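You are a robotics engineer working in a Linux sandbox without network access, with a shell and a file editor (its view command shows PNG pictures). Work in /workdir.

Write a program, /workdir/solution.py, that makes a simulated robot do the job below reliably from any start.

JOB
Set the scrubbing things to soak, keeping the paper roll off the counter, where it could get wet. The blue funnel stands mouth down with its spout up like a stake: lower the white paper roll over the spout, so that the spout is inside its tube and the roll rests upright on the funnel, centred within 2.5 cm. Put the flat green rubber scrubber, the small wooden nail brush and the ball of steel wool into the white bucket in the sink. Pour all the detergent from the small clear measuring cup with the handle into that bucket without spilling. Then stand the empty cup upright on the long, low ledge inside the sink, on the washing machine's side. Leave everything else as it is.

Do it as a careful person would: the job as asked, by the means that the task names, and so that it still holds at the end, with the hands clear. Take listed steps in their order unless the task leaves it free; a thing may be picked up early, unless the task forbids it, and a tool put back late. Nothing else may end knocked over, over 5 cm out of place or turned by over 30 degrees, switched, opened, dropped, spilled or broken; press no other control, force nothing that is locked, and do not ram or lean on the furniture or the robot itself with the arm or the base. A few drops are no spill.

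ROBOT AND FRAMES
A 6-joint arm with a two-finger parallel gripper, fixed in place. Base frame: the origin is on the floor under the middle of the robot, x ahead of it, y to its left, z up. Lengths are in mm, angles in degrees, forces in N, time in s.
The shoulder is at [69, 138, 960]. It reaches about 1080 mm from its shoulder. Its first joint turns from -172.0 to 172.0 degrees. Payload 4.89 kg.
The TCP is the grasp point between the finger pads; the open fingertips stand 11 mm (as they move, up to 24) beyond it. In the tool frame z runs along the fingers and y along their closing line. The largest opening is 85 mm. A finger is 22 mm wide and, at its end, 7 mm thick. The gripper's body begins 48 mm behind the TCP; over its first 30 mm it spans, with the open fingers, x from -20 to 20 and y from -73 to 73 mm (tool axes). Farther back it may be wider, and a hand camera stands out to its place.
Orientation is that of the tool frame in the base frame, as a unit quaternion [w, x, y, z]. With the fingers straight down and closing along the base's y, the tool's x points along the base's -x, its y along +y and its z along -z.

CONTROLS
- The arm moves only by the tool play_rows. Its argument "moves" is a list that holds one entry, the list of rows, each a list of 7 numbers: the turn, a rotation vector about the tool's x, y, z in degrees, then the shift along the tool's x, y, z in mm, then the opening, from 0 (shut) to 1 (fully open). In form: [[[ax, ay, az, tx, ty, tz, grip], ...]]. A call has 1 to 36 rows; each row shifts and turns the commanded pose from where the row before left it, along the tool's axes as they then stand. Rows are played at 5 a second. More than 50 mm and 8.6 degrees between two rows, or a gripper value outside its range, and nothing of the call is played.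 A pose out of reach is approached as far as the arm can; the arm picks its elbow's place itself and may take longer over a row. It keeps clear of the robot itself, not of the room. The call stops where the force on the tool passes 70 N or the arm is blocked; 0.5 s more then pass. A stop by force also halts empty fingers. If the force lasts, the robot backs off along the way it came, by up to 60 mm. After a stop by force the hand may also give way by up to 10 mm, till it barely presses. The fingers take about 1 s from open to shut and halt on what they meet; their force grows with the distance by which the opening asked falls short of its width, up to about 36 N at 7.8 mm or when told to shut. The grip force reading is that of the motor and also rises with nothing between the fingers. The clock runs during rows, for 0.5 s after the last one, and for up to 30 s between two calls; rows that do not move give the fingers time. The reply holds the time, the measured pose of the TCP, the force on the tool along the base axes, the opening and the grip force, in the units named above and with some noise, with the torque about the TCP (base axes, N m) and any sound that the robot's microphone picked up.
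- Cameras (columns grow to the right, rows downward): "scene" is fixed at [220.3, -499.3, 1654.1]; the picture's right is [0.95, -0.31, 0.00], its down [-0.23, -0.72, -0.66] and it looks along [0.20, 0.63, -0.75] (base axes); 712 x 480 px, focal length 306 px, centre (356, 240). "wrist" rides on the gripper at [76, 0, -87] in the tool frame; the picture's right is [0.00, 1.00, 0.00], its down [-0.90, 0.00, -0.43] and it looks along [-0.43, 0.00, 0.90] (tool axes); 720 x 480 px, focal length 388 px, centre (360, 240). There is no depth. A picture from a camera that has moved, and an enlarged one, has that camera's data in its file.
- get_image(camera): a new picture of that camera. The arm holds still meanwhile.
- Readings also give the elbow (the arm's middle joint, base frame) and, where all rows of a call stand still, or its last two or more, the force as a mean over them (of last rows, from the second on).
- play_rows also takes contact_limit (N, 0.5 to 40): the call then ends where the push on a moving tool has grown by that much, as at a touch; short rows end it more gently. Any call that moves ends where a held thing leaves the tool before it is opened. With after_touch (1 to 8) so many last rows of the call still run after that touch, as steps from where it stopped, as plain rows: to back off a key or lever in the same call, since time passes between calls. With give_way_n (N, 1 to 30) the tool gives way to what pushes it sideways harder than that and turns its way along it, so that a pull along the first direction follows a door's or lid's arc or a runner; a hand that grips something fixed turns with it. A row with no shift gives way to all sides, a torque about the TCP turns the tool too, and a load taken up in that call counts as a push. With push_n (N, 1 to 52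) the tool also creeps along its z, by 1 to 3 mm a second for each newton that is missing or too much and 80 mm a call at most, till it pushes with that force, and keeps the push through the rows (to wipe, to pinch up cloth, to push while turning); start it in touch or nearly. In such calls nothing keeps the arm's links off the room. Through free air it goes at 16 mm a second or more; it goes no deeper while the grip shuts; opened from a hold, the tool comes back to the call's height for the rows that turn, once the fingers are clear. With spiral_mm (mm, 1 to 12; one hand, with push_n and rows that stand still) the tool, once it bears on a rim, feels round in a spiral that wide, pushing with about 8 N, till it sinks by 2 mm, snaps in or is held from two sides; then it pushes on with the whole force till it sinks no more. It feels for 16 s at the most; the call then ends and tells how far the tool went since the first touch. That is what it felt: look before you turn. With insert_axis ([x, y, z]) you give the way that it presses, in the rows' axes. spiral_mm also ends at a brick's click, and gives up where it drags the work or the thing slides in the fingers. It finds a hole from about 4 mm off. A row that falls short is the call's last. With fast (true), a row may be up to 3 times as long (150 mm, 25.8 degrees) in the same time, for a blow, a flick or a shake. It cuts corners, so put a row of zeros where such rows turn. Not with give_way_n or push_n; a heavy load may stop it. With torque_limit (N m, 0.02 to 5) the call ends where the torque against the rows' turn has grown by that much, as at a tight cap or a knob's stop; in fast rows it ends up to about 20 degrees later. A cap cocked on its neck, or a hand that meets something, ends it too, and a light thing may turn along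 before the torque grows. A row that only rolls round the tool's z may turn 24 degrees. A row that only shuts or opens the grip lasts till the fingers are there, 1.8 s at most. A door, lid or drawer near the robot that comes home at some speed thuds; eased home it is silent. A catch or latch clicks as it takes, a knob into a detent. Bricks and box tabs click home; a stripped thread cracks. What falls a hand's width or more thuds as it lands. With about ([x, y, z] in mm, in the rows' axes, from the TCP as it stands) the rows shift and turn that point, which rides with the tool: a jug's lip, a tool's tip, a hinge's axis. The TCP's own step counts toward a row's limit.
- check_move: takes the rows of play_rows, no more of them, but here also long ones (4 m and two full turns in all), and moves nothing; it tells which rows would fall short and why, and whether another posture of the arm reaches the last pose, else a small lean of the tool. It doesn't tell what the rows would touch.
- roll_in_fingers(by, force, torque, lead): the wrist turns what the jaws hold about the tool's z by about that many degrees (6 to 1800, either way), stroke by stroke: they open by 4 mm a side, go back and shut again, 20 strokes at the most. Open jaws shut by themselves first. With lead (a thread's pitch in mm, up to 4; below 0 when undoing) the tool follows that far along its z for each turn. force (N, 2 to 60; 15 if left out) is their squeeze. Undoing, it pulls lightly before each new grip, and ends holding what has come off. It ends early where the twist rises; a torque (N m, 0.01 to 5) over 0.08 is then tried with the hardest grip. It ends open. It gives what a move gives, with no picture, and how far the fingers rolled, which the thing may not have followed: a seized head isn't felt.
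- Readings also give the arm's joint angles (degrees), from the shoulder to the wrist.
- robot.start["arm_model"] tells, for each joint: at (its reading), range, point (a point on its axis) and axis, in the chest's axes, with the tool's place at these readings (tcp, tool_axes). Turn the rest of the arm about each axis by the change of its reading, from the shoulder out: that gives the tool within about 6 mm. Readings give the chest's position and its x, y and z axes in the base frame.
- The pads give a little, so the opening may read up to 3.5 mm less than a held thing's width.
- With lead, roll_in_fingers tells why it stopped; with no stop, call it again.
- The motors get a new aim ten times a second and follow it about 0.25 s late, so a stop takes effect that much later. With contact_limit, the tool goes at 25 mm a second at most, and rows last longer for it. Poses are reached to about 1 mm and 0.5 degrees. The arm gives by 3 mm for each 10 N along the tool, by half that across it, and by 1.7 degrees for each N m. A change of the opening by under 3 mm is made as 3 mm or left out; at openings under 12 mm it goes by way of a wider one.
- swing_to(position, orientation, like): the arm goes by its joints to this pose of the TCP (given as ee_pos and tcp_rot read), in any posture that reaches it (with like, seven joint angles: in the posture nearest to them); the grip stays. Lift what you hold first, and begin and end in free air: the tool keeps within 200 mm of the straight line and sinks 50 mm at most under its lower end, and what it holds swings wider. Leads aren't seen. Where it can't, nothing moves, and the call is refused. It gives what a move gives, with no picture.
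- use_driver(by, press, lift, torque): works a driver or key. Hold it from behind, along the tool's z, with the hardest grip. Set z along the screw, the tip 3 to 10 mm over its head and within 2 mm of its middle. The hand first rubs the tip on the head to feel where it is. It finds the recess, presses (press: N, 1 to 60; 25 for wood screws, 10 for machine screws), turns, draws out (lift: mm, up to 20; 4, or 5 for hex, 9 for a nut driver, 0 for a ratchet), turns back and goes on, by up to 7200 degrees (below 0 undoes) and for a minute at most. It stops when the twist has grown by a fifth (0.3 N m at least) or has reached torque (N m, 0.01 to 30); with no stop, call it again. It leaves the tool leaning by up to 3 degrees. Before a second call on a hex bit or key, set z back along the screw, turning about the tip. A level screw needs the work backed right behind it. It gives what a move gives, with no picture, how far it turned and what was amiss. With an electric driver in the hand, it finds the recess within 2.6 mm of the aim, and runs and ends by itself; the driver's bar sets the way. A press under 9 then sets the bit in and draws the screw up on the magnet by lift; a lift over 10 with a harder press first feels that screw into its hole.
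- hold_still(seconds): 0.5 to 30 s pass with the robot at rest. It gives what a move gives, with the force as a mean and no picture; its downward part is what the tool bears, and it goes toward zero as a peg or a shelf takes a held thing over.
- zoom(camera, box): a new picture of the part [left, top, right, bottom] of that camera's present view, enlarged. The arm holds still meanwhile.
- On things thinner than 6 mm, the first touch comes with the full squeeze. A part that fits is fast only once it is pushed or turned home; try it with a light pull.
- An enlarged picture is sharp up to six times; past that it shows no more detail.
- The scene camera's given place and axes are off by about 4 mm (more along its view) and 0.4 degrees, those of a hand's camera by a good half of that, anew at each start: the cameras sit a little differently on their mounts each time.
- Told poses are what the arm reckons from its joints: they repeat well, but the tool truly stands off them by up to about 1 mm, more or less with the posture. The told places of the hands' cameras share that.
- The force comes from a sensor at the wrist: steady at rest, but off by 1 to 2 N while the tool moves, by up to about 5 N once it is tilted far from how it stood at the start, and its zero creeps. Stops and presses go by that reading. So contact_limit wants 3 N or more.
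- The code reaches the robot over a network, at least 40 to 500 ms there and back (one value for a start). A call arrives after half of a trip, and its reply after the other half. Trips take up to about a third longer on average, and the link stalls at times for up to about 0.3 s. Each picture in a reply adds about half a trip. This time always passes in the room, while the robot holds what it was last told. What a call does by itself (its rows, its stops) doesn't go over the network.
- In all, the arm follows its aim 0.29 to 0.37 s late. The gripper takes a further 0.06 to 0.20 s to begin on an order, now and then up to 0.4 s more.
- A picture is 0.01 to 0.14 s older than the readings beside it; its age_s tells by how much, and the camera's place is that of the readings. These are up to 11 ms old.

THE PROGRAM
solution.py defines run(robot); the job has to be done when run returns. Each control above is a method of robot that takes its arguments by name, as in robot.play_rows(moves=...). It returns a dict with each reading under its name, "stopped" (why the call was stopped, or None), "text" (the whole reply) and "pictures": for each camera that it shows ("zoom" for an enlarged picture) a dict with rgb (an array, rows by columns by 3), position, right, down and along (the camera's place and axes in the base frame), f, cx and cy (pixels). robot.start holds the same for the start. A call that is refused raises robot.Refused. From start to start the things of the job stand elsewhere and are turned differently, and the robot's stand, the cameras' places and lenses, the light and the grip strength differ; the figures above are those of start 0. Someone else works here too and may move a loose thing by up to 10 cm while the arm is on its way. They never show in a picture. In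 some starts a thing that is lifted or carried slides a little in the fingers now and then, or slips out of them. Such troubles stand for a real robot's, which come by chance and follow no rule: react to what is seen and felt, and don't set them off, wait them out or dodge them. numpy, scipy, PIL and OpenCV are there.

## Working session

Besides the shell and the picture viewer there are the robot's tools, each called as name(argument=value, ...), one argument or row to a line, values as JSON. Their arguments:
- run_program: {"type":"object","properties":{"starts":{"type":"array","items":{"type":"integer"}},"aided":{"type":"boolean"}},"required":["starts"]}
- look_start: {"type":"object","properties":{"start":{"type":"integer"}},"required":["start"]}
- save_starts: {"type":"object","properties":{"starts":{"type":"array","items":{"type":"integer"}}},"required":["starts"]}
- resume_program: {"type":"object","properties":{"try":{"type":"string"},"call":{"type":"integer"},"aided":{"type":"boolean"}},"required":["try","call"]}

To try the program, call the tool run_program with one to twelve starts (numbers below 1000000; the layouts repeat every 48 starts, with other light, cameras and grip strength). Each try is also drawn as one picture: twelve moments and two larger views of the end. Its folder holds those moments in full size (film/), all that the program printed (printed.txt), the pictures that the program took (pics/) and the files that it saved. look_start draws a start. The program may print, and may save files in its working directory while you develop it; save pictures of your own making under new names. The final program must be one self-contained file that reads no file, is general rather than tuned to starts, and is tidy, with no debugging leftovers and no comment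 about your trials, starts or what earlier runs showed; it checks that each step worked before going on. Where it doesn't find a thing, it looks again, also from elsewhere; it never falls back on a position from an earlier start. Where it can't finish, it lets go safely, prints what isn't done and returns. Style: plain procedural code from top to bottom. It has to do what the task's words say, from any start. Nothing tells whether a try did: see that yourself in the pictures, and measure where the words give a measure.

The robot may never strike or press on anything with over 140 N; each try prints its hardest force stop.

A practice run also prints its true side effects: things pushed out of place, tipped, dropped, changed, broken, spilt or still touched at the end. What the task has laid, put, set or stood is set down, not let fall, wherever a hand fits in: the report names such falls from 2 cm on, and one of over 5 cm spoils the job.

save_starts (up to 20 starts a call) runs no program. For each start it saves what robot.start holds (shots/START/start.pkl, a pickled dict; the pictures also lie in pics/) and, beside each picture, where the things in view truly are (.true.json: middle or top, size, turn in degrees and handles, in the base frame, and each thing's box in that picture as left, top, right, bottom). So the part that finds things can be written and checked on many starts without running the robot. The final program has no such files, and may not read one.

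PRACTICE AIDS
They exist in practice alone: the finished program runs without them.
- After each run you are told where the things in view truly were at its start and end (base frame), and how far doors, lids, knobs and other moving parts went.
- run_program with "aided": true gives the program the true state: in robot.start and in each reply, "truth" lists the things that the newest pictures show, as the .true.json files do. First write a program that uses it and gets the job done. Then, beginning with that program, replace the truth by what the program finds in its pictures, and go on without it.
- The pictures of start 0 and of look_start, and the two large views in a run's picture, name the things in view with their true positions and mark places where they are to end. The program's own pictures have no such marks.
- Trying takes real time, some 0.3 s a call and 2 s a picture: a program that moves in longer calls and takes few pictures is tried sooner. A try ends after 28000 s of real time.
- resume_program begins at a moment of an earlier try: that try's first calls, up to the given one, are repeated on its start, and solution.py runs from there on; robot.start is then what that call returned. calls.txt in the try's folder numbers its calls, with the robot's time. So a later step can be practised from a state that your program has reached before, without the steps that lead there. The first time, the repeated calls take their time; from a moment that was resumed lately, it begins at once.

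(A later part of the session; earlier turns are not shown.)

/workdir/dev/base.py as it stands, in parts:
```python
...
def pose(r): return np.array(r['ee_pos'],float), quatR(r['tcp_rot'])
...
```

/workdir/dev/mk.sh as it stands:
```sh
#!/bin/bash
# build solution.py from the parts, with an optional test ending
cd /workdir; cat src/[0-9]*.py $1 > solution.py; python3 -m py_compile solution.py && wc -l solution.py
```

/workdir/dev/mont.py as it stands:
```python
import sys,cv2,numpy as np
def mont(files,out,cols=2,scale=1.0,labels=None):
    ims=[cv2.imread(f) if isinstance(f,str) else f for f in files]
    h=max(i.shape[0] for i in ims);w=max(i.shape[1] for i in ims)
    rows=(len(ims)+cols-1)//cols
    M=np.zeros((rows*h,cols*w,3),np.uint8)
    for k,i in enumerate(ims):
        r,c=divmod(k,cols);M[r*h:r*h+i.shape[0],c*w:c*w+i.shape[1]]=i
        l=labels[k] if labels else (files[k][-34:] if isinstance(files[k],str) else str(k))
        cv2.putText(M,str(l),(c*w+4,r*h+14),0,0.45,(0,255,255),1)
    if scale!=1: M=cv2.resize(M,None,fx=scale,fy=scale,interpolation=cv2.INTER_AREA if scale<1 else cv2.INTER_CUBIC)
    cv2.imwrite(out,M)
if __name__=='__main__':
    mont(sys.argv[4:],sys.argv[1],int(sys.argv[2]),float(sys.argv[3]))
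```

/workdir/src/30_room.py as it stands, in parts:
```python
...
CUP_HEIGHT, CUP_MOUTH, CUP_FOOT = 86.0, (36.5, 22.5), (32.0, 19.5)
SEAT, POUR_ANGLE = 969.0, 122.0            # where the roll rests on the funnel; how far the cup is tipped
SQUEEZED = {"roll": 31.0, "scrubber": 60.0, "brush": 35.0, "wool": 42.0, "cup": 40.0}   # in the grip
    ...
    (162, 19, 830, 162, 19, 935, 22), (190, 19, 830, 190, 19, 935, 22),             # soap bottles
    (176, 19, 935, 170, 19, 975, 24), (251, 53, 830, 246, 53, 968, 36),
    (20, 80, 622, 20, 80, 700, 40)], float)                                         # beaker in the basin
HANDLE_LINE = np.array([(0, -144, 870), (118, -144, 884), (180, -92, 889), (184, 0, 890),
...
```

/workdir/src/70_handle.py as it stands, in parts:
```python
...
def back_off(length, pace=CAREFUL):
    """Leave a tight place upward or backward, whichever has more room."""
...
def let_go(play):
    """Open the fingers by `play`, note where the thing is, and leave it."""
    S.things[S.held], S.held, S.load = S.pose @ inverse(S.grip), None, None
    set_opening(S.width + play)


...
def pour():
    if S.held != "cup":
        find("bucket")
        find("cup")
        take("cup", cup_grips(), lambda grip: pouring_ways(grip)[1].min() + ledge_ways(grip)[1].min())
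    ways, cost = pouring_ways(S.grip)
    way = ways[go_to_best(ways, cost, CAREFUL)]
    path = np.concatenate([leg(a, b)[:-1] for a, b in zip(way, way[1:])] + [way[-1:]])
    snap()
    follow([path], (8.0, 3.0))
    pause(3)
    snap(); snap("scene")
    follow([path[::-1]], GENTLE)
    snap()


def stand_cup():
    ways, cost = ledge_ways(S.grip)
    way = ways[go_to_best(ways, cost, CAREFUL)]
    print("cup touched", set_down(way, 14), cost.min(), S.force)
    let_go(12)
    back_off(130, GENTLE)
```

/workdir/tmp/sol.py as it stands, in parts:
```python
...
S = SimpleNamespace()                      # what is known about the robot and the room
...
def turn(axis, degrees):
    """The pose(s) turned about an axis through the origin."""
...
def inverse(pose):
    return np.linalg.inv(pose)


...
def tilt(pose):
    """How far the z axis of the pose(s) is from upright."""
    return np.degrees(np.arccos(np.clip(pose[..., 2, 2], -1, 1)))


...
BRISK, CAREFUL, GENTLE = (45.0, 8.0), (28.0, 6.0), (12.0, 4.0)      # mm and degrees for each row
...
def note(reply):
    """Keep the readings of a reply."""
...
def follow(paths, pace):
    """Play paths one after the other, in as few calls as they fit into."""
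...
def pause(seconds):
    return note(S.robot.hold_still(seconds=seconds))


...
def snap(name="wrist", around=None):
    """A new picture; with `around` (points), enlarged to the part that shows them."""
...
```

run_program(
  starts=[0,7],
  aided=true,
)

```text
start 0: the program ran to its end; ended at 230 s after 102 calls; force stops 0; side effects: none; picture: runs/014_start0/film.png
truly, at the start (base frame, mm): kitchen roll middle [451.0, -331.0, 1029.0], turned 13.0 degrees; funnel middle [608.0, -354.0, 976.0], turned -3.0 degrees; silicone scrubber middle [885.0, 294.0, 935.0], turned -90.0 degrees; bucket middle [653.0, 108.0, 751.0], turned -84.0 degrees; nail brush middle [430.0, 361.0, 931.0], turned -171.0 degrees; steel scourer middle [572.0, 378.0, 931.0], turned 60.0 degrees; measuring cup middle [707.0, 420.0, 957.0], turned -13.0 degrees; sink ledge top [600.0, -208.0, 828.0], turned -90.0 degrees
truly, at the end (base frame, mm): kitchen roll middle [598.0, -356.0, 1085.0], turned -1.0 degrees; funnel middle [607.0, -354.0, 976.0], turned -1.0 degrees; silicone scrubber middle [615.0, 127.0, 633.0], turned 146.0 degrees; bucket middle [653.0, 108.0, 751.0], turned -84.0 degrees; nail brush middle [661.0, 81.0, 643.0], turned 59.0 degrees; steel scourer middle [647.0, 183.0, 652.0], turned -168.0 degrees; measuring cup middle [600.0, -207.0, 871.0], turned 158.0 degrees; sink ledge top [600.0, -208.0, 828.0], turned -90.0 degrees; swivel spout middle [814.0, 87.0, 1019.0], turned to 35.5 degrees (shut -35.0, open 60.0); bucket handle middle [667.0, -27.0, 886.0], turned to -0.0 degrees (shut 0.0, open 164.0); cold tap handle middle [877.0, 75.0, 969.0], turned to 0.0 degrees (shut 0.0, open 80.0); hand soap pump middle [775.0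, -186.0, 976.0], slid to -0.0 (shut 0.0, open 9.0); castile soap pump middle [846.0, -154.0, 980.0], slid to -0.0 (shut 0.0, open 9.0); hot tap handle middle [876.0, 188.0, 969.0], turned to 0.0 degrees (shut 0.0, open 80.0); hand soap bottle middle [776.0, -189.0, 894.0], turned -86.0 degrees; castile soap bottle middle [851.0, -155.0, 897.0], turned -90.0 degrees
truly, parts that move: soil level dial turns from 0 (shut) to 114 (open) degrees: 76 at the start, 76 to 76 on the way, 76 at the end; hand soap pump slides from 0 (shut) to 9 (open) mm: -0 at the start, -0 to -0 on the way, -0 at the end; bucket handle turns from 0 (shut) to 164 (open) degrees: -0 at the start, -0 to -0 on the way, -0 at the end; castile soap pump slides from 0 (shut) to 9 (open) mm: -0 at the start, -0 to -0 on the way, -0 at the end; hot tap handle turns from 0 (shut) to 80 (open) degrees: 0 at the start, 0 to 0 on the way, 0 at the end; swivel spout turns from -35 (shut) to 60 (open) degrees: 35.5 at the start, 35.5 to 35.5 on the way, 35.5 at the end; cold tap handle turns from 0 (shut) to 80 (open) degrees: 0 at the start, 0 to 0 on the way, 0 at the end; left sink cabinet door turns from 0 (shut) to 86 (open) degrees: 0 at the start, 0 to 0 on the way, 0 at the end
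  opening 85.0 -> 85.1
  opening 62.06135082576773 -> 62.4
  opening 0 -> 30.8
roll seated at [  -1.9 -145.8  975.5] [0.6 0.4 1. ]
  opening 52.5 -> 52.9
  opening 85.0 -> 85.1
  opening 78.0 -> 78.4
  opening 0 -> 59.9
scrubber touched -1.2402413854727001 1.8696850850199254 [0.7 0.6 2.7]
  opening 75.0 -> 75.6
  opening 85.0 -> 85.1
  opening 48.0 -> 48.4
  opening 0 -> 35.6
brush touched -5.017576563782313 5.306460425502554 [0.5 0.9 2.8]
  opening 45.0 -> 45.1
  opening 85.0 -> 85.1
  opening 85.0 -> 85.1
  opening 0 -> 41.2
wool touched 11.223666429256127 6.145974490032565 [1.3 0.9 2.3]
  opening 83.0 -> 83.2
  opening 85.0 -> 83.2
  opening 85.0 -> 83.2
  opening 0 -> 71.1
cup touched -5.728355544951796 0.6388571428571426 [0.6 1.3 5.2]
  opening 82.0 -> 82.0

start 7: the program ran to its end; ended at 217 s after 102 calls; force stops 0; side effects: none; picture: runs/014_start7/film.png
truly, at the start (base frame, mm): kitchen roll middle [546.0, -352.0, 1029.0], turned 35.0 degrees; funnel middle [732.0, -353.0, 976.0], turned -87.0 degrees; silicone scrubber middle [934.0, 294.0, 935.0], turned -90.0 degrees; bucket middle [703.0, 79.0, 751.0], turned -84.0 degrees; nail brush middle [503.0, 353.0, 931.0], turned 19.0 degrees; steel scourer middle [642.0, 426.0, 931.0], turned -130.0 degrees; measuring cup middle [876.0, 419.0, 957.0], turned -139.0 degrees; sink ledge top [650.0, -208.0, 828.0], turned -90.0 degrees
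truly, at the end (base frame, mm): kitchen roll middle [732.0, -348.0, 1085.0], turned 3.0 degrees; funnel middle [733.0, -352.0, 976.0], turned -87.0 degrees; silicone scrubber middle [663.0, 100.0, 633.0], turned 145.0 degrees; bucket middle [703.0, 79.0, 751.0], turned -84.0 degrees; nail brush middle [731.0, 154.0, 650.0], turned 64.0 degrees; steel scourer middle [702.0, 43.0, 643.0], turned 17.0 degrees; measuring cup middle [650.0, -199.0, 871.0], turned 45.0 degrees; swivel spout middle [864.0, 88.0, 1019.0], turned to 35.5 degrees (shut -35.0, open 60.0); bucket handle middle [717.0, -56.0, 886.0], turned to -0.0 degrees (shut 0.0, open 164.0); cold tap handle middle [927.0, 75.0, 969.0], turned to 0.0 degrees (shut 0.0, open 80.0); hand soap pump middle [824.0, -215.0, 976.0], slid to -0.0 (shut 0.0, open 9.0); hot tap handle middle [926.0, 188.0, 969.0], turned to 0.0 degrees (shut 0.0, open 80.0); castile soap pump middle [896.0, -183.0, 980.0], slid to -0.0 (shut 0.0, open 9.0); hand soap bottle middle [826.0, -218.0, 894.0], turned -86.0 degrees
truly, parts that move: soil level dial turns from 0 (shut) to 114 (open) degrees: 76 at the start, 76 to 76 on the way, 76 at the end; wash temperature dial turns from 0 (shut) to 114 (open) degrees: 76 at the start, 76 to 76 on the way, 76 at the end; hand soap pump slides from 0 (shut) to 9 (open) mm: -0 at the start, -0 to -0 on the way, -0 at the end; bucket handle turns from 0 (shut) to 164 (open) degrees: -0 at the start, -0 to -0 on the way, -0 at the end; castile soap pump slides from 0 (shut) to 9 (open) mm: -0 at the start, -0 to -0 on the way, -0 at the end; hot tap handle turns from 0 (shut) to 80 (open) degrees: 0 at the start, 0 to 0 on the way, 0 at the end; swivel spout turns from -35 (shut) to 60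 (open) degrees: 35.5 at the start, 35.5 to 35.5 on the way, 35.5 at the end; cold tap handle turns from 0 (shut) to 80 (open) degrees: 0 at the start, 0 to 0 on the way, 0 at the end
  opening 85.0 -> 85.3
  opening 60.256764272893406 -> 60.5
  opening 0 -> 32.0
roll seated at [  81.1 -136.5  977.2] [-0.5  0.   0.5]
  opening 53.6 -> 54.1
  opening 85.0 -> 85.3
  opening 78.0 -> 77.9
  opening 0 -> 59.8
scrubber touched -1.7402413854727001 1.8696850850199254 [ 1.8 -0.2  0.3]
  opening 75.0 -> 75.5
  opening 85.0 -> 85.3
  opening 60.0 -> 60.5
  opening 0 -> 37.7
brush touched -4.708716735476514 5.282145871516373 [ 0.7 -0.1  1.2]
  opening 45.0 -> 45.2
  opening 85.0 -> 85.3
  opening 85.0 -> 85.3
  opening 0 -> 50.7
wool touched -3.628522322949266 6.451257183676487 [1.9 0.3 0.2]
  opening 83.0 -> 83.6
  opening 85.0 -> 83.6
  opening 60.0 -> 59.5
  opening 0 -> 44.5
cup touched -3.6283555449517735 1.5617387192682675 [ 2.8 -0.2  0.5]
  opening 56.5 -> 56.4
```

```bash
cd /workdir; ls runs/014_start0/pics/*.png | tail -8; python3 dev/mont.py tmp/m.png 3 0.75 $(ls runs/014_start0/pics/*.png | tail -5) runs/014_start0/film/11*.png $(ls runs/014_start7/pics/*.png | tail -5) runs/014_start7/film/11*.png
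```

```text
runs/014_start0/pics/092_scene.png
runs/014_start0/pics/096_wrist.png
runs/014_start0/pics/097_scene.png
runs/014_start0/pics/107_wrist.png
runs/014_start0/pics/112_wrist.png
runs/014_start0/pics/113_scene.png
runs/014_start0/pics/116_wrist.png
runs/014_start0/pics/125_scene.png
```

View /workdir/tmp/m.png

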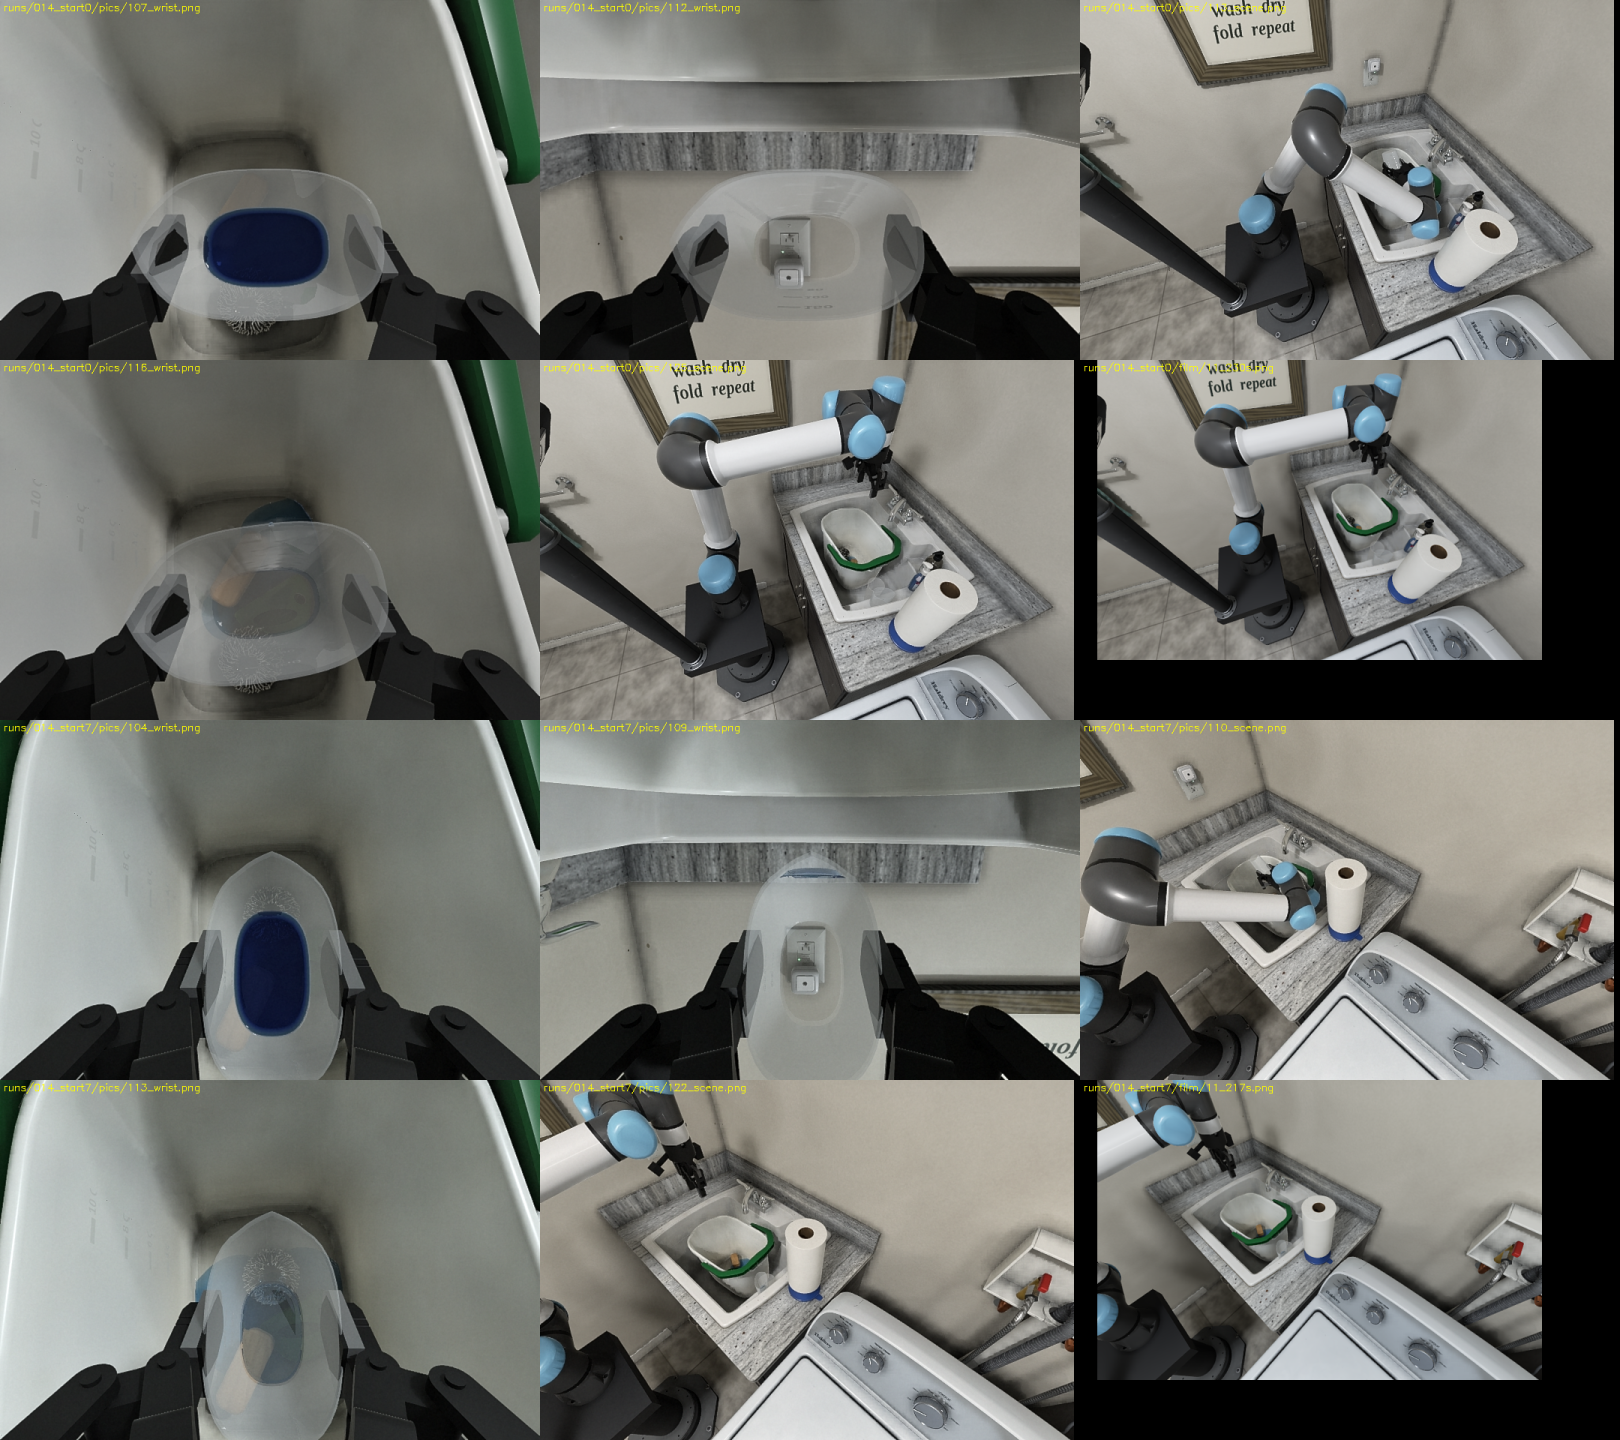

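```bash
cd /workdir; sed -n '82,102p' runs/014_start7/calls.txt; cat > dev/x_t.py <<'E'
def run(robot):
    for k in range(6):
        robot.zoom(camera='wrist',box=[240,140,480,300]); r=robot.hold_still(seconds=2); print(r['text'] if k==0 else r['force'])
E
dev/mk.sh dev/x_t.py
```

```text
82 156.5 s play_rows
83 158.3 s play_rows
84 160.8 s play_rows
85 168.2 s play_rows
86 173.5 s play_rows
87 173.6 s get_image
88 179.1 s play_rows
89 184.6 s play_rows
90 188.2 s hold_still
91 188.2 s get_image
92 188.4 s get_image
93 192.9 s play_rows
94 197.3 s play_rows
95 197.4 s get_image
96 202.1 s play_rows
97 204.1 s play_rows
98 209.6 s play_rows
99 210.7 s play_rows
100 214.1 s play_rows
101 217.0 s play_rows
102 217.1 s get_image
909 solution.py
```

resume_program(
  try="014_start7",
  call=89,
)

```text
start 7: the program ran to its end; ended at 201 s after 12 calls; force stops 0; side effects: measuring cup tipped; measuring cup is still touched; picture: runs/015_start7/film.png
truly, at the start (base frame, mm): kitchen roll middle [546.0, -352.0, 1029.0], turned 35.0 degrees; funnel middle [732.0, -353.0, 976.0], turned -87.0 degrees; silicone scrubber middle [934.0, 294.0, 935.0], turned -90.0 degrees; bucket middle [703.0, 79.0, 751.0], turned -84.0 degrees; nail brush middle [503.0, 353.0, 931.0], turned 19.0 degrees; steel scourer middle [642.0, 426.0, 931.0], turned -130.0 degrees; measuring cup middle [876.0, 419.0, 957.0], turned -139.0 degrees; sink ledge top [650.0, -208.0, 828.0], turned -90.0 degrees
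truly, at the end (base frame, mm): kitchen roll middle [732.0, -348.0, 1085.0], turned 3.0 degrees; funnel middle [733.0, -352.0, 976.0], turned -87.0 degrees; bucket middle [703.0, 79.0, 751.0], turned -84.0 degrees; measuring cup middle [702.0, 97.0, 964.0], turned -91.0 degrees; bucket handle middle [717.0, -56.0, 886.0], turned to -0.0 degrees (shut 0.0, open 164.0); swivel spout middle [864.0, 88.0, 1019.0], turned to 35.5 degrees (shut -35.0, open 60.0); cold tap handle middle [927.0, 75.0, 969.0], turned to 0.0 degrees (shut 0.0, open 80.0); hot tap handle middle [926.0, 188.0, 969.0], turned to 0.0 degrees (shut 0.0, open 80.0)
truly, parts that move: soil level dial turns from 0 (shut) to 114 (open) degrees: 76 at the start, 76 to 76 on the way, 76 at the end; wash temperature dial turns from 0 (shut) to 114 (open) degrees: 76 at the start, 76 to 76 on the way, 76 at the end; hand soap pump slides from 0 (shut) to 9 (open) mm: -0 at the start, -0 to -0 on the way, -0 at the end; bucket handle turns from 0 (shut) to 164 (open) degrees: -0 at the start, -0 to -0 on the way, -0 at the end; castile soap pump slides from 0 (shut) to 9 (open) mm: -0 at the start, -0 to -0 on the way, -0 at the end; hot tap handle turns from 0 (shut) to 80 (open) degrees: 0 at the start, 0 to 0 on the way, 0 at the end; swivel spout turns from -35 (shut) to 60 (open) degrees: 35.5 at the start, 35.5 to 35.5 on the way, 35.5 at the end; cold tap handle turns from 0 (shut) to 80 (open) degrees: 0 at the start, 0 to 0 on the way, 0 at the end
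time_s: 187.3
ee_pos: [702.6, 69.1, 952.3]
tcp_rot: [0.464, -0.534, 0.534, 0.463]
force: [-3.9, -3.3, 3.1]
mean force: [-3.72, -3.1, 2.94]
wrist_torque: [-0.38, -0.19, -0.39]
gripper_width: 44.5
grasp_force: 36.4
joint angles: [-26.5, 41.4, 0.0, 78.7, 47.9, 27.5, -164.2]
elbow: [315.0, -119.0, 1279.0]
chest position: [-0.1, 0.0, 959.9]
chest axes: [[1.0, 0.0, 0.0], [0.0, 1.0, 0.0], [0.0, 0.0, 1.0]]
[-3.7, -3.1, 3.1]
[-3.8, -3.0, 2.9]
[-3.9, -3.3, 3.0]
[-3.8, -3.2, 2.9]
[-3.7, -3.3, 3.1]
```

```bash
cd /workdir; python3 dev/mont.py tmp/m.png 3 0.6 $(ls runs/015_start7/pics/*zoom.png)
```

```text
(no output)
```

View /workdir/tmp/m.png

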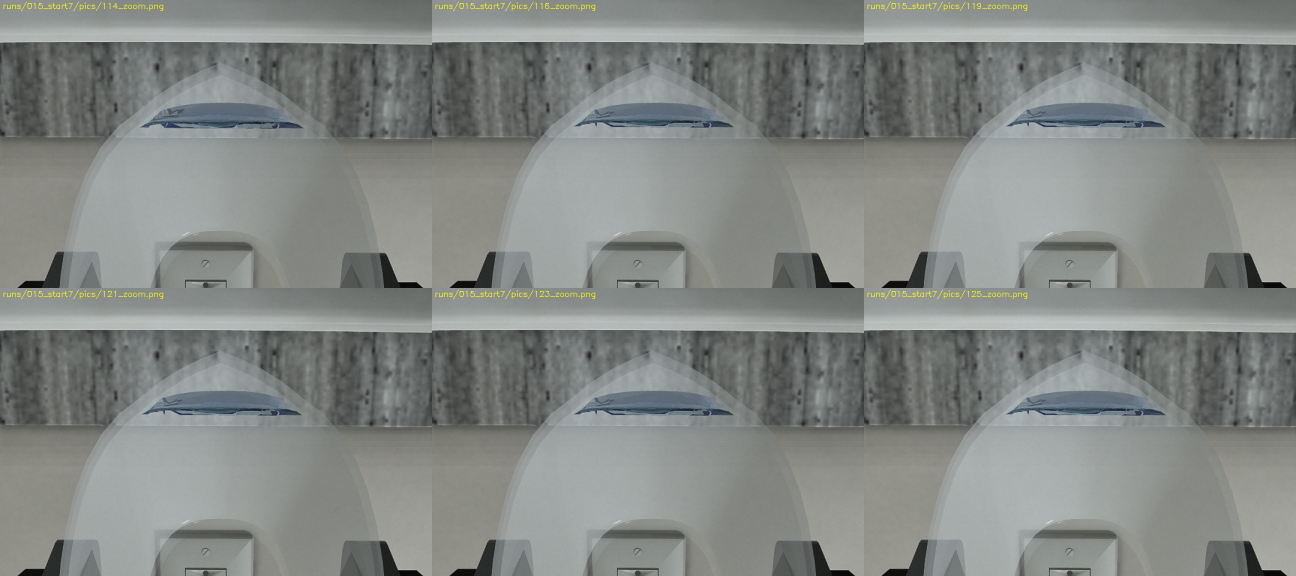

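```bash
cd /workdir; cat > dev/x_t.py <<'E'
def run(robot):
    S.robot, S.sink, S.opening = robot, np.eye(4), 0
    note(robot.start)
    up=np.array([np.sin(np.radians(40)),0,-np.cos(np.radians(40))])
    sign=min((1,-1),key=lambda s:((S.pose@turn(Y,5*s))[:3,:3]@up)[2])
    for k in range(6):
        print(np.degrees(np.arccos((S.pose[:3,:3]@up)[2])))
        r=robot.play_rows(moves=[[[0,sign*3.5,0,0,0,0,0]]*2+[[0]*7]*5]); note(r); print(r['stopped'])
        robot.zoom(camera='wrist',box=[240,140,480,300])
E
dev/mk.sh dev/x_t.py
```

```text
915 solution.py
```

resume_program(
  try="014_start7",
  call=89,
)

```text
start 7: the program ran to its end; ended at 192 s after 12 calls; force stops 0; side effects: measuring cup tipped; measuring cup is still touched; picture: runs/016_start7/film.png
truly, at the start (base frame, mm): kitchen roll middle [546.0, -352.0, 1029.0], turned 35.0 degrees; funnel middle [732.0, -353.0, 976.0], turned -87.0 degrees; silicone scrubber middle [934.0, 294.0, 935.0], turned -90.0 degrees; bucket middle [703.0, 79.0, 751.0], turned -84.0 degrees; nail brush middle [503.0, 353.0, 931.0], turned 19.0 degrees; steel scourer middle [642.0, 426.0, 931.0], turned -130.0 degrees; measuring cup middle [876.0, 419.0, 957.0], turned -139.0 degrees; sink ledge top [650.0, -208.0, 828.0], turned -90.0 degrees
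truly, at the end (base frame, mm): kitchen roll middle [741.0, -362.0, 1084.0], turned 4.0 degrees; funnel middle [733.0, -352.0, 976.0], turned -87.0 degrees; bucket middle [703.0, 79.0, 751.0], turned -84.0 degrees; nail brush middle [731.0, 154.0, 650.0], turned 64.0 degrees; measuring cup middle [703.0, 95.0, 966.0], turned -90.0 degrees; bucket handle middle [717.0, -56.0, 886.0], turned to -0.0 degrees (shut 0.0, open 164.0); swivel spout middle [864.0, 88.0, 1019.0], turned to 35.5 degrees (shut -35.0, open 60.0); cold tap handle middle [927.0, 75.0, 969.0], turned to 0.0 degrees (shut 0.0, open 80.0); hot tap handle middle [926.0, 188.0, 969.0], turned to 0.0 degrees (shut 0.0, open 80.0); hand soap pump middle [824.0, -215.0, 976.0], slid to -0.0 (shut 0.0, open 9.0); hand soap bottle middle [826.0, -218.0, 894.0], turned -86.0 degrees
truly, parts that move: bucket handle turns from 0 (shut) to 164 (open) degrees: -0 at the start, -0 to -0 on the way, -0 at the end; swivel spout turns from -35 (shut) to 60 (open) degrees: 35.5 at the start, 35.5 to 35.5 on the way, 35.5 at the end; cold tap handle turns from 0 (shut) to 80 (open) degrees: 0 at the start, 0 to 0 on the way, 0 at the end; hot tap handle turns from 0 (shut) to 80 (open) degrees: 0 at the start, 0 to 0 on the way, 0 at the end; hand soap pump slides from 0 (shut) to 9 (open) mm: -0 at the start, -0 to -0 on the way, -0 at the end
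121.91450072797836
None
127.87495943757769
None
127.87495943757769
None
127.93295999402021
None
127.93295999402021
None
128.2140683784234
None
```

```bash
cd /workdir; python3 dev/mont.py tmp/m.png 3 0.6 $(ls runs/016_start7/pics/*zoom.png)
```

```text
(no output)
```

View /workdir/tmp/m.png

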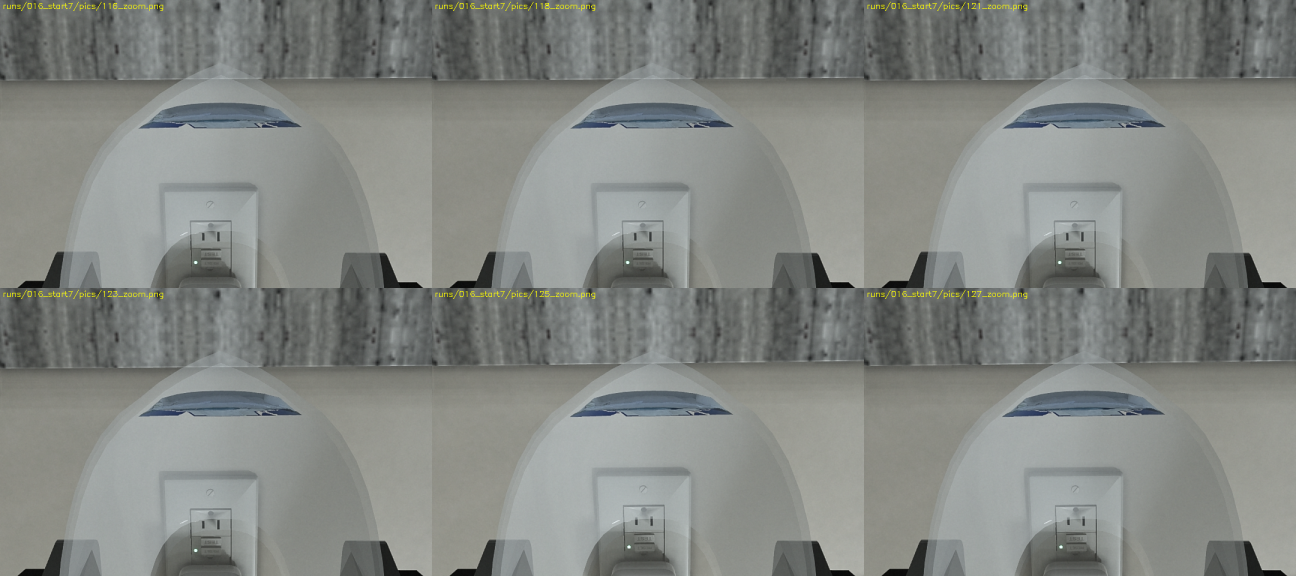

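```bash
cd /workdir; cat > dev/x_t.py <<'E'
def run(robot):
    r=robot.zoom(camera='wrist',box=[200,200,520,470]); print(r.get('truth'))
E
dev/mk.sh dev/x_t.py
```

```text
908 solution.py
```

resume_program(
  try="014_start7",
  call=99,
  aided=true,
)

```text
start 7: the program ran to its end; ended at 211 s after 1 calls; force stops 0; side effects: none; picture: runs/017_start7/film.png
truly, at the start (base frame, mm): kitchen roll middle [546.0, -352.0, 1029.0], turned 35.0 degrees; funnel middle [732.0, -353.0, 976.0], turned -87.0 degrees; silicone scrubber middle [934.0, 294.0, 935.0], turned -90.0 degrees; bucket middle [703.0, 79.0, 751.0], turned -84.0 degrees; nail brush middle [503.0, 353.0, 931.0], turned 19.0 degrees; steel scourer middle [642.0, 426.0, 931.0], turned -130.0 degrees; measuring cup middle [876.0, 419.0, 957.0], turned -139.0 degrees; sink ledge top [650.0, -208.0, 828.0], turned -90.0 degrees
truly, at the end (base frame, mm): kitchen roll middle [732.0, -348.0, 1085.0], turned 3.0 degrees; funnel middle [733.0, -352.0, 976.0], turned -87.0 degrees; bucket middle [703.0, 79.0, 751.0], turned -84.0 degrees; nail brush middle [731.0, 154.0, 650.0], turned 64.0 degrees; measuring cup middle [650.0, -200.0, 871.0], turned 45.0 degrees; sink ledge top [650.0, -208.0, 828.0], turned -90.0 degrees; bucket handle middle [717.0, -56.0, 886.0], turned to -0.0 degrees (shut 0.0, open 164.0); tall plastic cup middle [715.0, -132.0, 695.0], turned -90.0 degrees; swivel spout middle [864.0, 88.0, 1019.0], turned to 35.5 degrees (shut -35.0, open 60.0); soil level dial middle [631.0, -554.0, 1024.0], turned to 76.0 degrees (shut 0.0, open 114.0); cold tap handle middle [927.0, 75.0, 969.0], turned to 0.0 degrees (shut 0.0, open 80.0)
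truly, parts that move: bucket handle turns from 0 (shut) to 164 (open) degrees: -0 at the start, -0 to -0 on the way, -0 at the end; swivel spout turns from -35 (shut) to 60 (open) degrees: 35.5 at the start, 35.5 to 35.5 on the way, 35.5 at the end; cold tap handle turns from 0 (shut) to 80 (open) degrees: 0 at the start, 0 to 0 on the way, 0 at the end; hot tap handle turns from 0 (shut) to 80 (open) degrees: 0 at the start, 0 to 0 on the way, 0 at the end; soil level dial turns from 0 (shut) to 114 (open) degrees: 76 at the start, 76 to 76 on the way, 76 at the end
[{'name': 'kitchen roll', 'centre': [732.0, -348.0, 1085.0], 'size': [112.0, 112.0, 230.0], 'yaw': 3.0, 'tilt': 2, 'foot_top_z': [968.0, 1203.0]}, {'name': 'funnel', 'centre': [733.0, -352.0, 976.0], 'size': [135.0, 115.0, 125.0], 'yaw': -87.0, 'tilt': 0, 'foot_top_z': [914.0, 1039.0]}, {'name': 'silicone scrubber', 'centre': [663.0, 100.0, 633.0], 'size': [79.0, 95.0, 14.0], 'yaw': 145.0, 'tilt': 0, 'foot_top_z': [626.0, 639.0]}, {'name': 'bucket', 'centre': [703.0, 79.0, 751.0], 'size': [379.0, 256.0, 258.0], 'yaw': -84.0, 'tilt': 0, 'foot_top_z': [622.0, 880.0]}, {'name': 'nail brush', 'centre': [731.0, 154.0, 650.0], 'size': [95.0, 36.0, 34.0], 'yaw': 64.0, 'tilt': 10, 'foot_top_z': [625.0, 675.0]}, {'name': 'measuring cup', 'centre': [650.0, -200.0, 871.0], 'size': [73.0, 45.0, 86.0], 'yaw': 45.0, 'tilt': 0, 'foot_top_z': [828.0, 914.0]}, {'name': 'sink ledge', 'top': [650.0, -208.0, 828.0], 'size': [54.0, 220.0], 'yaw': -90.0}, {'name': 'bucket handle', 'centre': [717.0, -56.0, 886.0], 'handles': [[721.0, -95.0, 891.0]], 'moves': 'turns', 'axis': [-0.99, -0.1, 0.0], 'pivot': [703.0, 77.0, 867.0], 'now': -0.0, 'shut_open': [0.0, 164.0]}, {'name': 'tall plastic cup', 'centre': [715.0, -132.0, 695.0], 'size':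 [74.0, 72.0, 145.0], 'yaw': -90.0, 'tilt': 0, 'foot_top_z': [622.0, 767.0]}, {'name': 'swivel spout', 'centre': [864.0, 88.0, 1019.0], 'handles': [[841.0, 71.0, 1039.0]], 'moves': 'turns', 'axis': [0.0, 0.0, 1.0], 'pivot': [926.0, 131.0, 960.0], 'now': 35.5, 'shut_open': [-35.0, 60.0]}, {'name': 'soil level dial', 'centre': [631.0, -554.0, 1024.0], 'handles': [[630.0, -554.0, 1024.0]], 'moves': 'turns', 'axis': [0.91, 0.0, -0.42], 'pivot': [641.0, -554.0, 1019.0], 'now': 76.0, 'shut_open': [0.0, 114.0]}, {'name': 'cold tap handle', 'centre': [927.0, 75.0, 969.0], 'handles': [[931.0, 33.0, 999.0]], 'moves': 'turns', 'axis': [0.0, 0.0, -1.0], 'pivot': [926.0, 80.0, 960.0], 'now': 0.0, 'shut_open': [0.0, 80.0]}]
```

resume_program(
  try="014_start0",
  call=99,
)

```text
start 0: the program ran to its end; ended at 223 s after 1 calls; force stops 0; side effects: none; picture: runs/018_start0/film.png
truly, at the start (base frame, mm): kitchen roll middle [451.0, -331.0, 1029.0], turned 13.0 degrees; funnel middle [608.0, -354.0, 976.0], turned -3.0 degrees; silicone scrubber middle [885.0, 294.0, 935.0], turned -90.0 degrees; bucket middle [653.0, 108.0, 751.0], turned -84.0 degrees; nail brush middle [430.0, 361.0, 931.0], turned -171.0 degrees; steel scourer middle [572.0, 378.0, 931.0], turned 60.0 degrees; measuring cup middle [707.0, 420.0, 957.0], turned -13.0 degrees; sink ledge top [600.0, -208.0, 828.0], turned -90.0 degrees
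truly, at the end (base frame, mm): kitchen roll middle [598.0, -356.0, 1085.0], turned -1.0 degrees; funnel middle [607.0, -354.0, 976.0], turned -1.0 degrees; bucket middle [653.0, 108.0, 751.0], turned -84.0 degrees; measuring cup middle [600.0, -207.0, 871.0], turned 158.0 degrees; sink ledge top [600.0, -208.0, 828.0], turned -90.0 degrees; hand soap bottle middle [776.0, -189.0, 894.0], turned -86.0 degrees; bucket handle middle [667.0, -27.0, 886.0], turned to -0.0 degrees (shut 0.0, open 164.0); hand soap pump middle [775.0, -186.0, 976.0], slid to -0.0 (shut 0.0, open 9.0); tall plastic cup middle [665.0, -103.0, 695.0], turned -90.0 degrees; castile soap bottle middle [851.0, -155.0, 897.0], turned -90.0 degrees; castile soap pump middle [846.0, -154.0, 980.0], slid to -0.0 (shut 0.0, open 9.0); soil level dial middle [581.0, -554.0, 1024.0], turned to 76.0 degrees (shut 0.0, open 114.0); swivel spout middle [814.0, 87.0, 1019.0], turned to 35.5 degrees (shut -35.0, open 60.0); cold tap handle middle [877.0, 75.0, 969.0], turned to 0.0 degrees (shut 0.0, open 80.0)
truly, parts that move: soil level dial turns from 0 (shut) to 114 (open) degrees: 76 at the start, 76 to 76 on the way, 76 at the end; hand soap pump slides from 0 (shut) to 9 (open) mm: -0 at the start, -0 to -0 on the way, -0 at the end; bucket handle turns from 0 (shut) to 164 (open) degrees: -0 at the start, -0 to -0 on the way, -0 at the end; castile soap pump slides from 0 (shut) to 9 (open) mm: -0 at the start, -0 to -0 on the way, -0 at the end; hot tap handle turns from 0 (shut) to 80 (open) degrees: 0 at the start, 0 to 0 on the way, 0 at the end; swivel spout turns from -35 (shut) to 60 (open) degrees: 35.5 at the start, 35.5 to 35.5 on the way, 35.5 at the end; cold tap handle turns from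 0 (shut) to 80 (open) degrees: 0 at the start, 0 to 0 on the way, 0 at the end; left sink cabinet door turns from 0 (shut) to 86 (open) degrees: 0 at the start, 0 to 0 on the way, 0 at the end
None
```

```bash
cd /workdir; python3 dev/mont.py tmp/m.png 2 1 $(ls runs/017_start7/pics/*zoom.png runs/018_start0/pics/*zoom.png)
```

```text
(no output)
```

View /workdir/tmp/m.png

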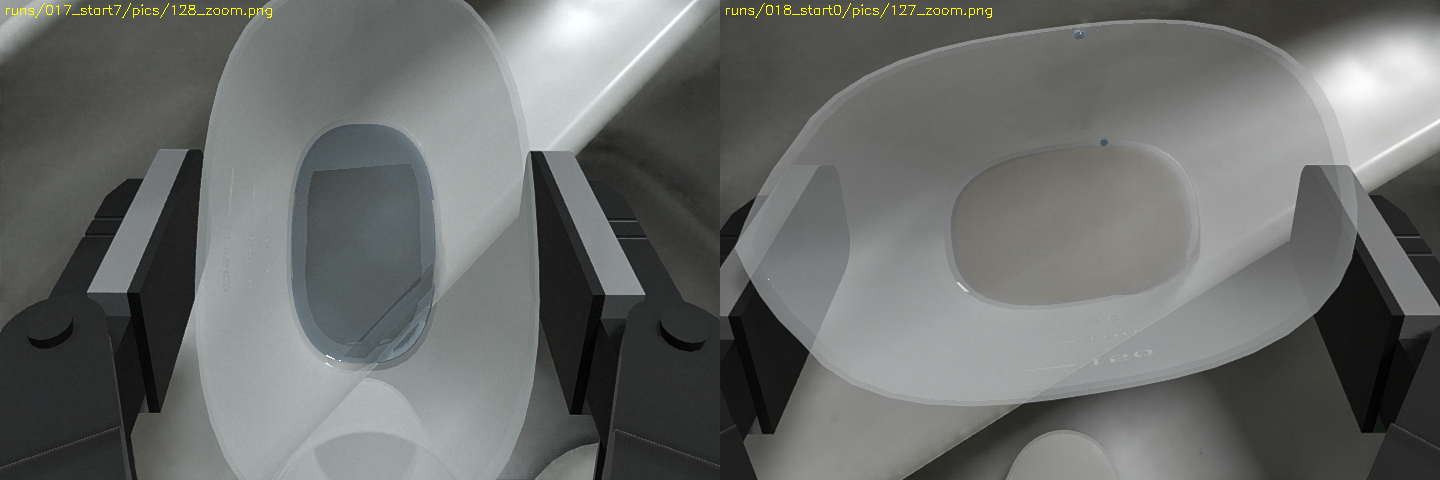

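```bash
cd /workdir; python3 - <<'E'
p='src/30_room.py'; s=open(p).read()
s=s.replace("(176, 19, 935, 170, 19, 975, 24), (251, 53, 830, 246, 53, 968, 36),\n    (20, 80, 622, 20, 80, 700, 40)], float)                                         # beaker in the basin","(176, 19, 935, 170, 19, 975, 24), (251, 53, 830, 246, 53, 968, 36)], float)")
open(p,'w').write(s)
p='src/70_handle.py'; s=open(p).read()
s=s.replace('''    snap()
    follow([path], (8.0, 3.0))
    pause(3)
    snap(); snap("scene")
    follow([path[::-1]], GENTLE)
    snap()
''','''    z=lambda: S.robot.zoom(camera='wrist',box=[150,130,570,410])
    z()
    n=len(path)
    for a,b in ((0,.5),(.5,.62),(.62,.74),(.74,.86),(.86,1)):
        follow([path[int(a*(n-1)):int(b*(n-1))+1]], (8.0, 3.0)); pause(1); z(); print(tilt(S.pose@inverse(S.grip)))
    pause(3); z()
    follow([path[::-1]], GENTLE)
''')
s=s.replace('''    let_go(12)
    back_off(130, GENTLE)''','''    let_go(12); S.robot.zoom(camera='wrist',box=[150,200,570,480])
    back_off(130, GENTLE)''')
open(p,'w').write(s)
E
sed -i 's/POUR_ANGLE = 969.0, 122.0/POUR_ANGLE = 969.0, 140.0/' src/30_room.py
sed 's/for step in (stand_roll.*/for step in (pour,stand_cup):/' dev/x_aided.py > dev/x_t.py; dev/mk.sh dev/x_t.py
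```

```text
934 solution.py
```

run_program(
  starts=[6,7,8],
  aided=true,
)

```text
start 6: the program ran to its end; ended at 80 s after 39 calls; force stops 0; side effects: measuring cup is still touched; picture: runs/019_start6/film.png
truly, at the start (base frame, mm): kitchen roll middle [609.0, -364.0, 1029.0], turned 47.0 degrees; funnel middle [778.0, -369.0, 976.0], turned 2.0 degrees; silicone scrubber middle [885.0, 294.0, 935.0], turned -90.0 degrees; bucket middle [635.0, 79.0, 751.0], turned -84.0 degrees; nail brush middle [413.0, 427.0, 931.0], turned 178.0 degrees; steel scourer middle [568.0, 430.0, 931.0], turned 108.0 degrees; measuring cup middle [730.0, 383.0, 957.0], turned 105.0 degrees; sink ledge top [600.0, -208.0, 828.0], turned -90.0 degrees
truly, at the end (base frame, mm): kitchen roll middle [609.0, -364.0, 1029.0], turned 47.0 degrees; funnel middle [778.0, -369.0, 976.0], turned 2.0 degrees; silicone scrubber middle [885.0, 294.0, 935.0], turned -90.0 degrees; bucket middle [635.0, 79.0, 751.0], turned -84.0 degrees; nail brush middle [413.0, 427.0, 931.0], turned 178.0 degrees; steel scourer middle [568.0, 430.0, 931.0], turned 108.0 degrees; measuring cup middle [598.0, -199.0, 873.0], turned -45.0 degrees; sink ledge top [600.0, -208.0, 828.0], turned -90.0 degrees; bucket handle middle [649.0, -56.0, 886.0], turned to -0.0 degrees (shut 0.0, open 164.0); hand soap bottle middle [757.0, -218.0, 894.0], turned -86.0 degrees; hand soap pump middle [756.0, -215.0, 976.0], slid to -0.0 (shut 0.0, open 9.0); tall plastic cup middle [647.0, -132.0, 695.0], turned -90.0 degrees; castile soap bottle middle [833.0, -184.0, 897.0], turned -90.0 degrees; castile soap pump middle [828.0, -183.0, 980.0], slid to -0.0 (shut 0.0, open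 9.0); swivel spout middle [814.0, 87.0, 1019.0], turned to 35.5 degrees (shut -35.0, open 60.0); soil level dial middle [581.0, -554.0, 1024.0], turned to 76.0 degrees (shut 0.0, open 114.0)
truly, parts that move: hot tap handle turns from 0 (shut) to 80 (open) degrees: 0 at the start, 0 to 0 on the way, 0 at the end; swivel spout turns from -35 (shut) to 60 (open) degrees: 35.5 at the start, 35.5 to 35.5 on the way, 35.5 at the end; cold tap handle turns from 0 (shut) to 80 (open) degrees: 0 at the start, 0 to 0 on the way, 0 at the end; bucket handle turns from 0 (shut) to 164 (open) degrees: -0 at the start, -0 to -0 on the way, -0 at the end; hand soap pump slides from 0 (shut) to 9 (open) mm: -0 at the start, -0 to -0 on the way, -0 at the end; castile soap pump slides from 0 (shut) to 9 (open) mm: -0 at the start, -0 to -0 on the way, -0 at the end; soil level dial turns from 0 (shut) to 114 (open) degrees: 76 at the start, 76 to 76 on the way, 76 at the end
  opening 85.0 -> 85.3
  opening 60.0 -> 60.3
  opening 0 -> 44.5
70.18661941238149
85.29587612131043
101.297232379762
116.55385444500133
140.2445492072661
TROUBLE the cup found nothing to rest on 43.9 [-0.7  0.2  5. ] [ -4.5  11.2 891.9]

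start 7: the program ran to its end; ended at 83 s after 42 calls; force stops 0; side effects: none; picture: runs/019_start7/film.png
truly, at the start (base frame, mm): kitchen roll middle [546.0, -352.0, 1029.0], turned 35.0 degrees; funnel middle [732.0, -353.0, 976.0], turned -87.0 degrees; silicone scrubber middle [934.0, 294.0, 935.0], turned -90.0 degrees; bucket middle [703.0, 79.0, 751.0], turned -84.0 degrees; nail brush middle [503.0, 353.0, 931.0], turned 19.0 degrees; steel scourer middle [642.0, 426.0, 931.0], turned -130.0 degrees; measuring cup middle [876.0, 419.0, 957.0], turned -139.0 degrees; sink ledge top [650.0, -208.0, 828.0], turned -90.0 degrees
truly, at the end (base frame, mm): kitchen roll middle [546.0, -352.0, 1029.0], turned 35.0 degrees; funnel middle [732.0, -353.0, 976.0], turned -87.0 degrees; silicone scrubber middle [934.0, 294.0, 935.0], turned -90.0 degrees; bucket middle [703.0, 79.0, 751.0], turned -84.0 degrees; nail brush middle [503.0, 353.0, 931.0], turned 19.0 degrees; steel scourer middle [642.0, 426.0, 931.0], turned -130.0 degrees; measuring cup middle [651.0, -202.0, 871.0], turned 135.0 degrees; sink ledge top [650.0, -208.0, 828.0], turned -90.0 degrees; swivel spout middle [864.0, 88.0, 1019.0], turned to 35.5 degrees (shut -35.0, open 60.0); bucket handle middle [717.0, -56.0, 886.0], turned to -0.0 degrees (shut 0.0, open 164.0); cold tap handle middle [927.0, 75.0, 969.0], turned to 0.0 degrees (shut 0.0, open 80.0); hand soap pump middle [824.0, -215.0, 976.0], slid to -0.0 (shut 0.0, open 9.0); hot tap handle middle [926.0, 188.0, 969.0], turned to 0.0 degrees (shut 0.0, open 80.0); castile soap pump middle [896.0, -183.0, 980.0], slid to -0.0 (shut 0.0, open 9.0); hand soap bottle middle [826.0, -218.0, 894.0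], turned -86.0 degrees
truly, parts that move: hot tap handle turns from 0 (shut) to 80 (open) degrees: 0 at the start, 0 to 0 on the way, 0 at the end; swivel spout turns from -35 (shut) to 60 (open) degrees: 35.5 at the start, 35.5 to 35.5 on the way, 35.5 at the end; cold tap handle turns from 0 (shut) to 80 (open) degrees: 0 at the start, 0 to 0 on the way, 0 at the end; bucket handle turns from 0 (shut) to 164 (open) degrees: -0 at the start, -0 to -0 on the way, -0 at the end; hand soap pump slides from 0 (shut) to 9 (open) mm: -0 at the start, -0 to -0 on the way, -0 at the end; castile soap pump slides from 0 (shut) to 9 (open) mm: -0 at the start, -0 to -0 on the way, -0 at the end; outlet test button slides from 0 (shut) to 2 (open) mm: -0 at the start, -0 to -0 on the way, -0 at the end; soil level dial turns from 0 (shut) to 114 (open) degrees: 76 at the start, 76 to 76 on the way, 76 at the end
  opening 85.0 -> 85.3
  opening 60.0 -> 60.5
  opening 0 -> 44.5
70.09598836702087
85.74390665874456
100.74017842494277
116.87830841074835
139.96827967906472
cup touched -3.328355544951819 2.2988292355247273 [ 0.3 -0.2  0.7]
  opening 56.5 -> 56.4

start 8: the program ran to its end; ended at 100 s after 43 calls; force stops 0; side effects: none; picture: runs/019_start8/film.png
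truly, at the start (base frame, mm): kitchen roll middle [481.0, -352.0, 1029.0], turned 80.0 degrees; funnel middle [851.0, -335.0, 976.0], turned -159.0 degrees; silicone scrubber middle [885.0, 294.0, 935.0], turned -90.0 degrees; bucket middle [653.0, 98.0, 751.0], turned -84.0 degrees; nail brush middle [466.0, 384.0, 931.0], turned -169.0 degrees; steel scourer middle [661.0, 433.0, 931.0], turned -70.0 degrees; measuring cup middle [852.0, 441.0, 957.0], turned -94.0 degrees; sink ledge top [600.0, -208.0, 828.0], turned -90.0 degrees
truly, at the end (base frame, mm): kitchen roll middle [481.0, -352.0, 1029.0], turned 80.0 degrees; funnel middle [851.0, -335.0, 976.0], turned -159.0 degrees; silicone scrubber middle [885.0, 294.0, 935.0], turned -90.0 degrees; bucket middle [653.0, 98.0, 751.0], turned -84.0 degrees; nail brush middle [466.0, 384.0, 931.0], turned -169.0 degrees; steel scourer middle [661.0, 433.0, 931.0], turned -70.0 degrees; measuring cup middle [600.0, -201.0, 871.0], turned 45.0 degrees; sink ledge top [600.0, -208.0, 828.0], turned -90.0 degrees; swivel spout middle [814.0, 87.0, 1019.0], turned to 35.5 degrees (shut -35.0, open 60.0); bucket handle middle [667.0, -37.0, 886.0], turned to -0.0 degrees (shut 0.0, open 164.0); cold tap handle middle [877.0, 75.0, 969.0], turned to 0.0 degrees (shut 0.0, open 80.0); hand soap pump middle [775.0, -196.0, 976.0], slid to -0.0 (shut 0.0, open 9.0); hot tap handle middle [876.0, 188.0, 969.0], turned to 0.0 degrees (shut 0.0, open 80.0); castile soap pump middle [846.0, -164.0, 980.0], slid to -0.0 (shut 0.0, open 9.0); hand soap bottle middle [776.0, -199.0, 894.0], turned -86.0 degrees
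truly, parts that move: hot tap handle turns from 0 (shut) to 80 (open) degrees: 0 at the start, 0 to 0 on the way, 0 at the end; swivel spout turns from -35 (shut) to 60 (open) degrees: 35.5 at the start, 35.5 to 35.5 on the way, 35.5 at the end; cold tap handle turns from 0 (shut) to 80 (open) degrees: 0 at the start, 0 to 0 on the way, 0 at the end; bucket handle turns from 0 (shut) to 164 (open) degrees: -0 at the start, -0 to -0 on the way, -0 at the end; castile soap pump slides from 0 (shut) to 9 (open) mm: -0 at the start, -0 to -0 on the way, -0 at the end; hand soap pump slides from 0 (shut) to 9 (open) mm: -0 at the start, -0 to -0 on the way, -0 at the end; outlet test button slides from 0 (shut) to 2 (open) mm: -0 at the start, -0 to -0 on the way, -0 at the end; soil level dial turns from 0 (shut) to 114 (open) degrees: 76 at the start, 76 to 76 on the way, 76 at the end
  opening 85.0 -> 85.1
  opening 60.0 -> 60.3
  opening 0 -> 44.4
70.0215720203733
85.6302576878621
101.0659064825671
116.79232498878872
139.96963485185756
cup touched -4.328203230275449 1.567916692191805 [-0.8  0.8  0.3]
  opening 56.4 -> 57.0
```

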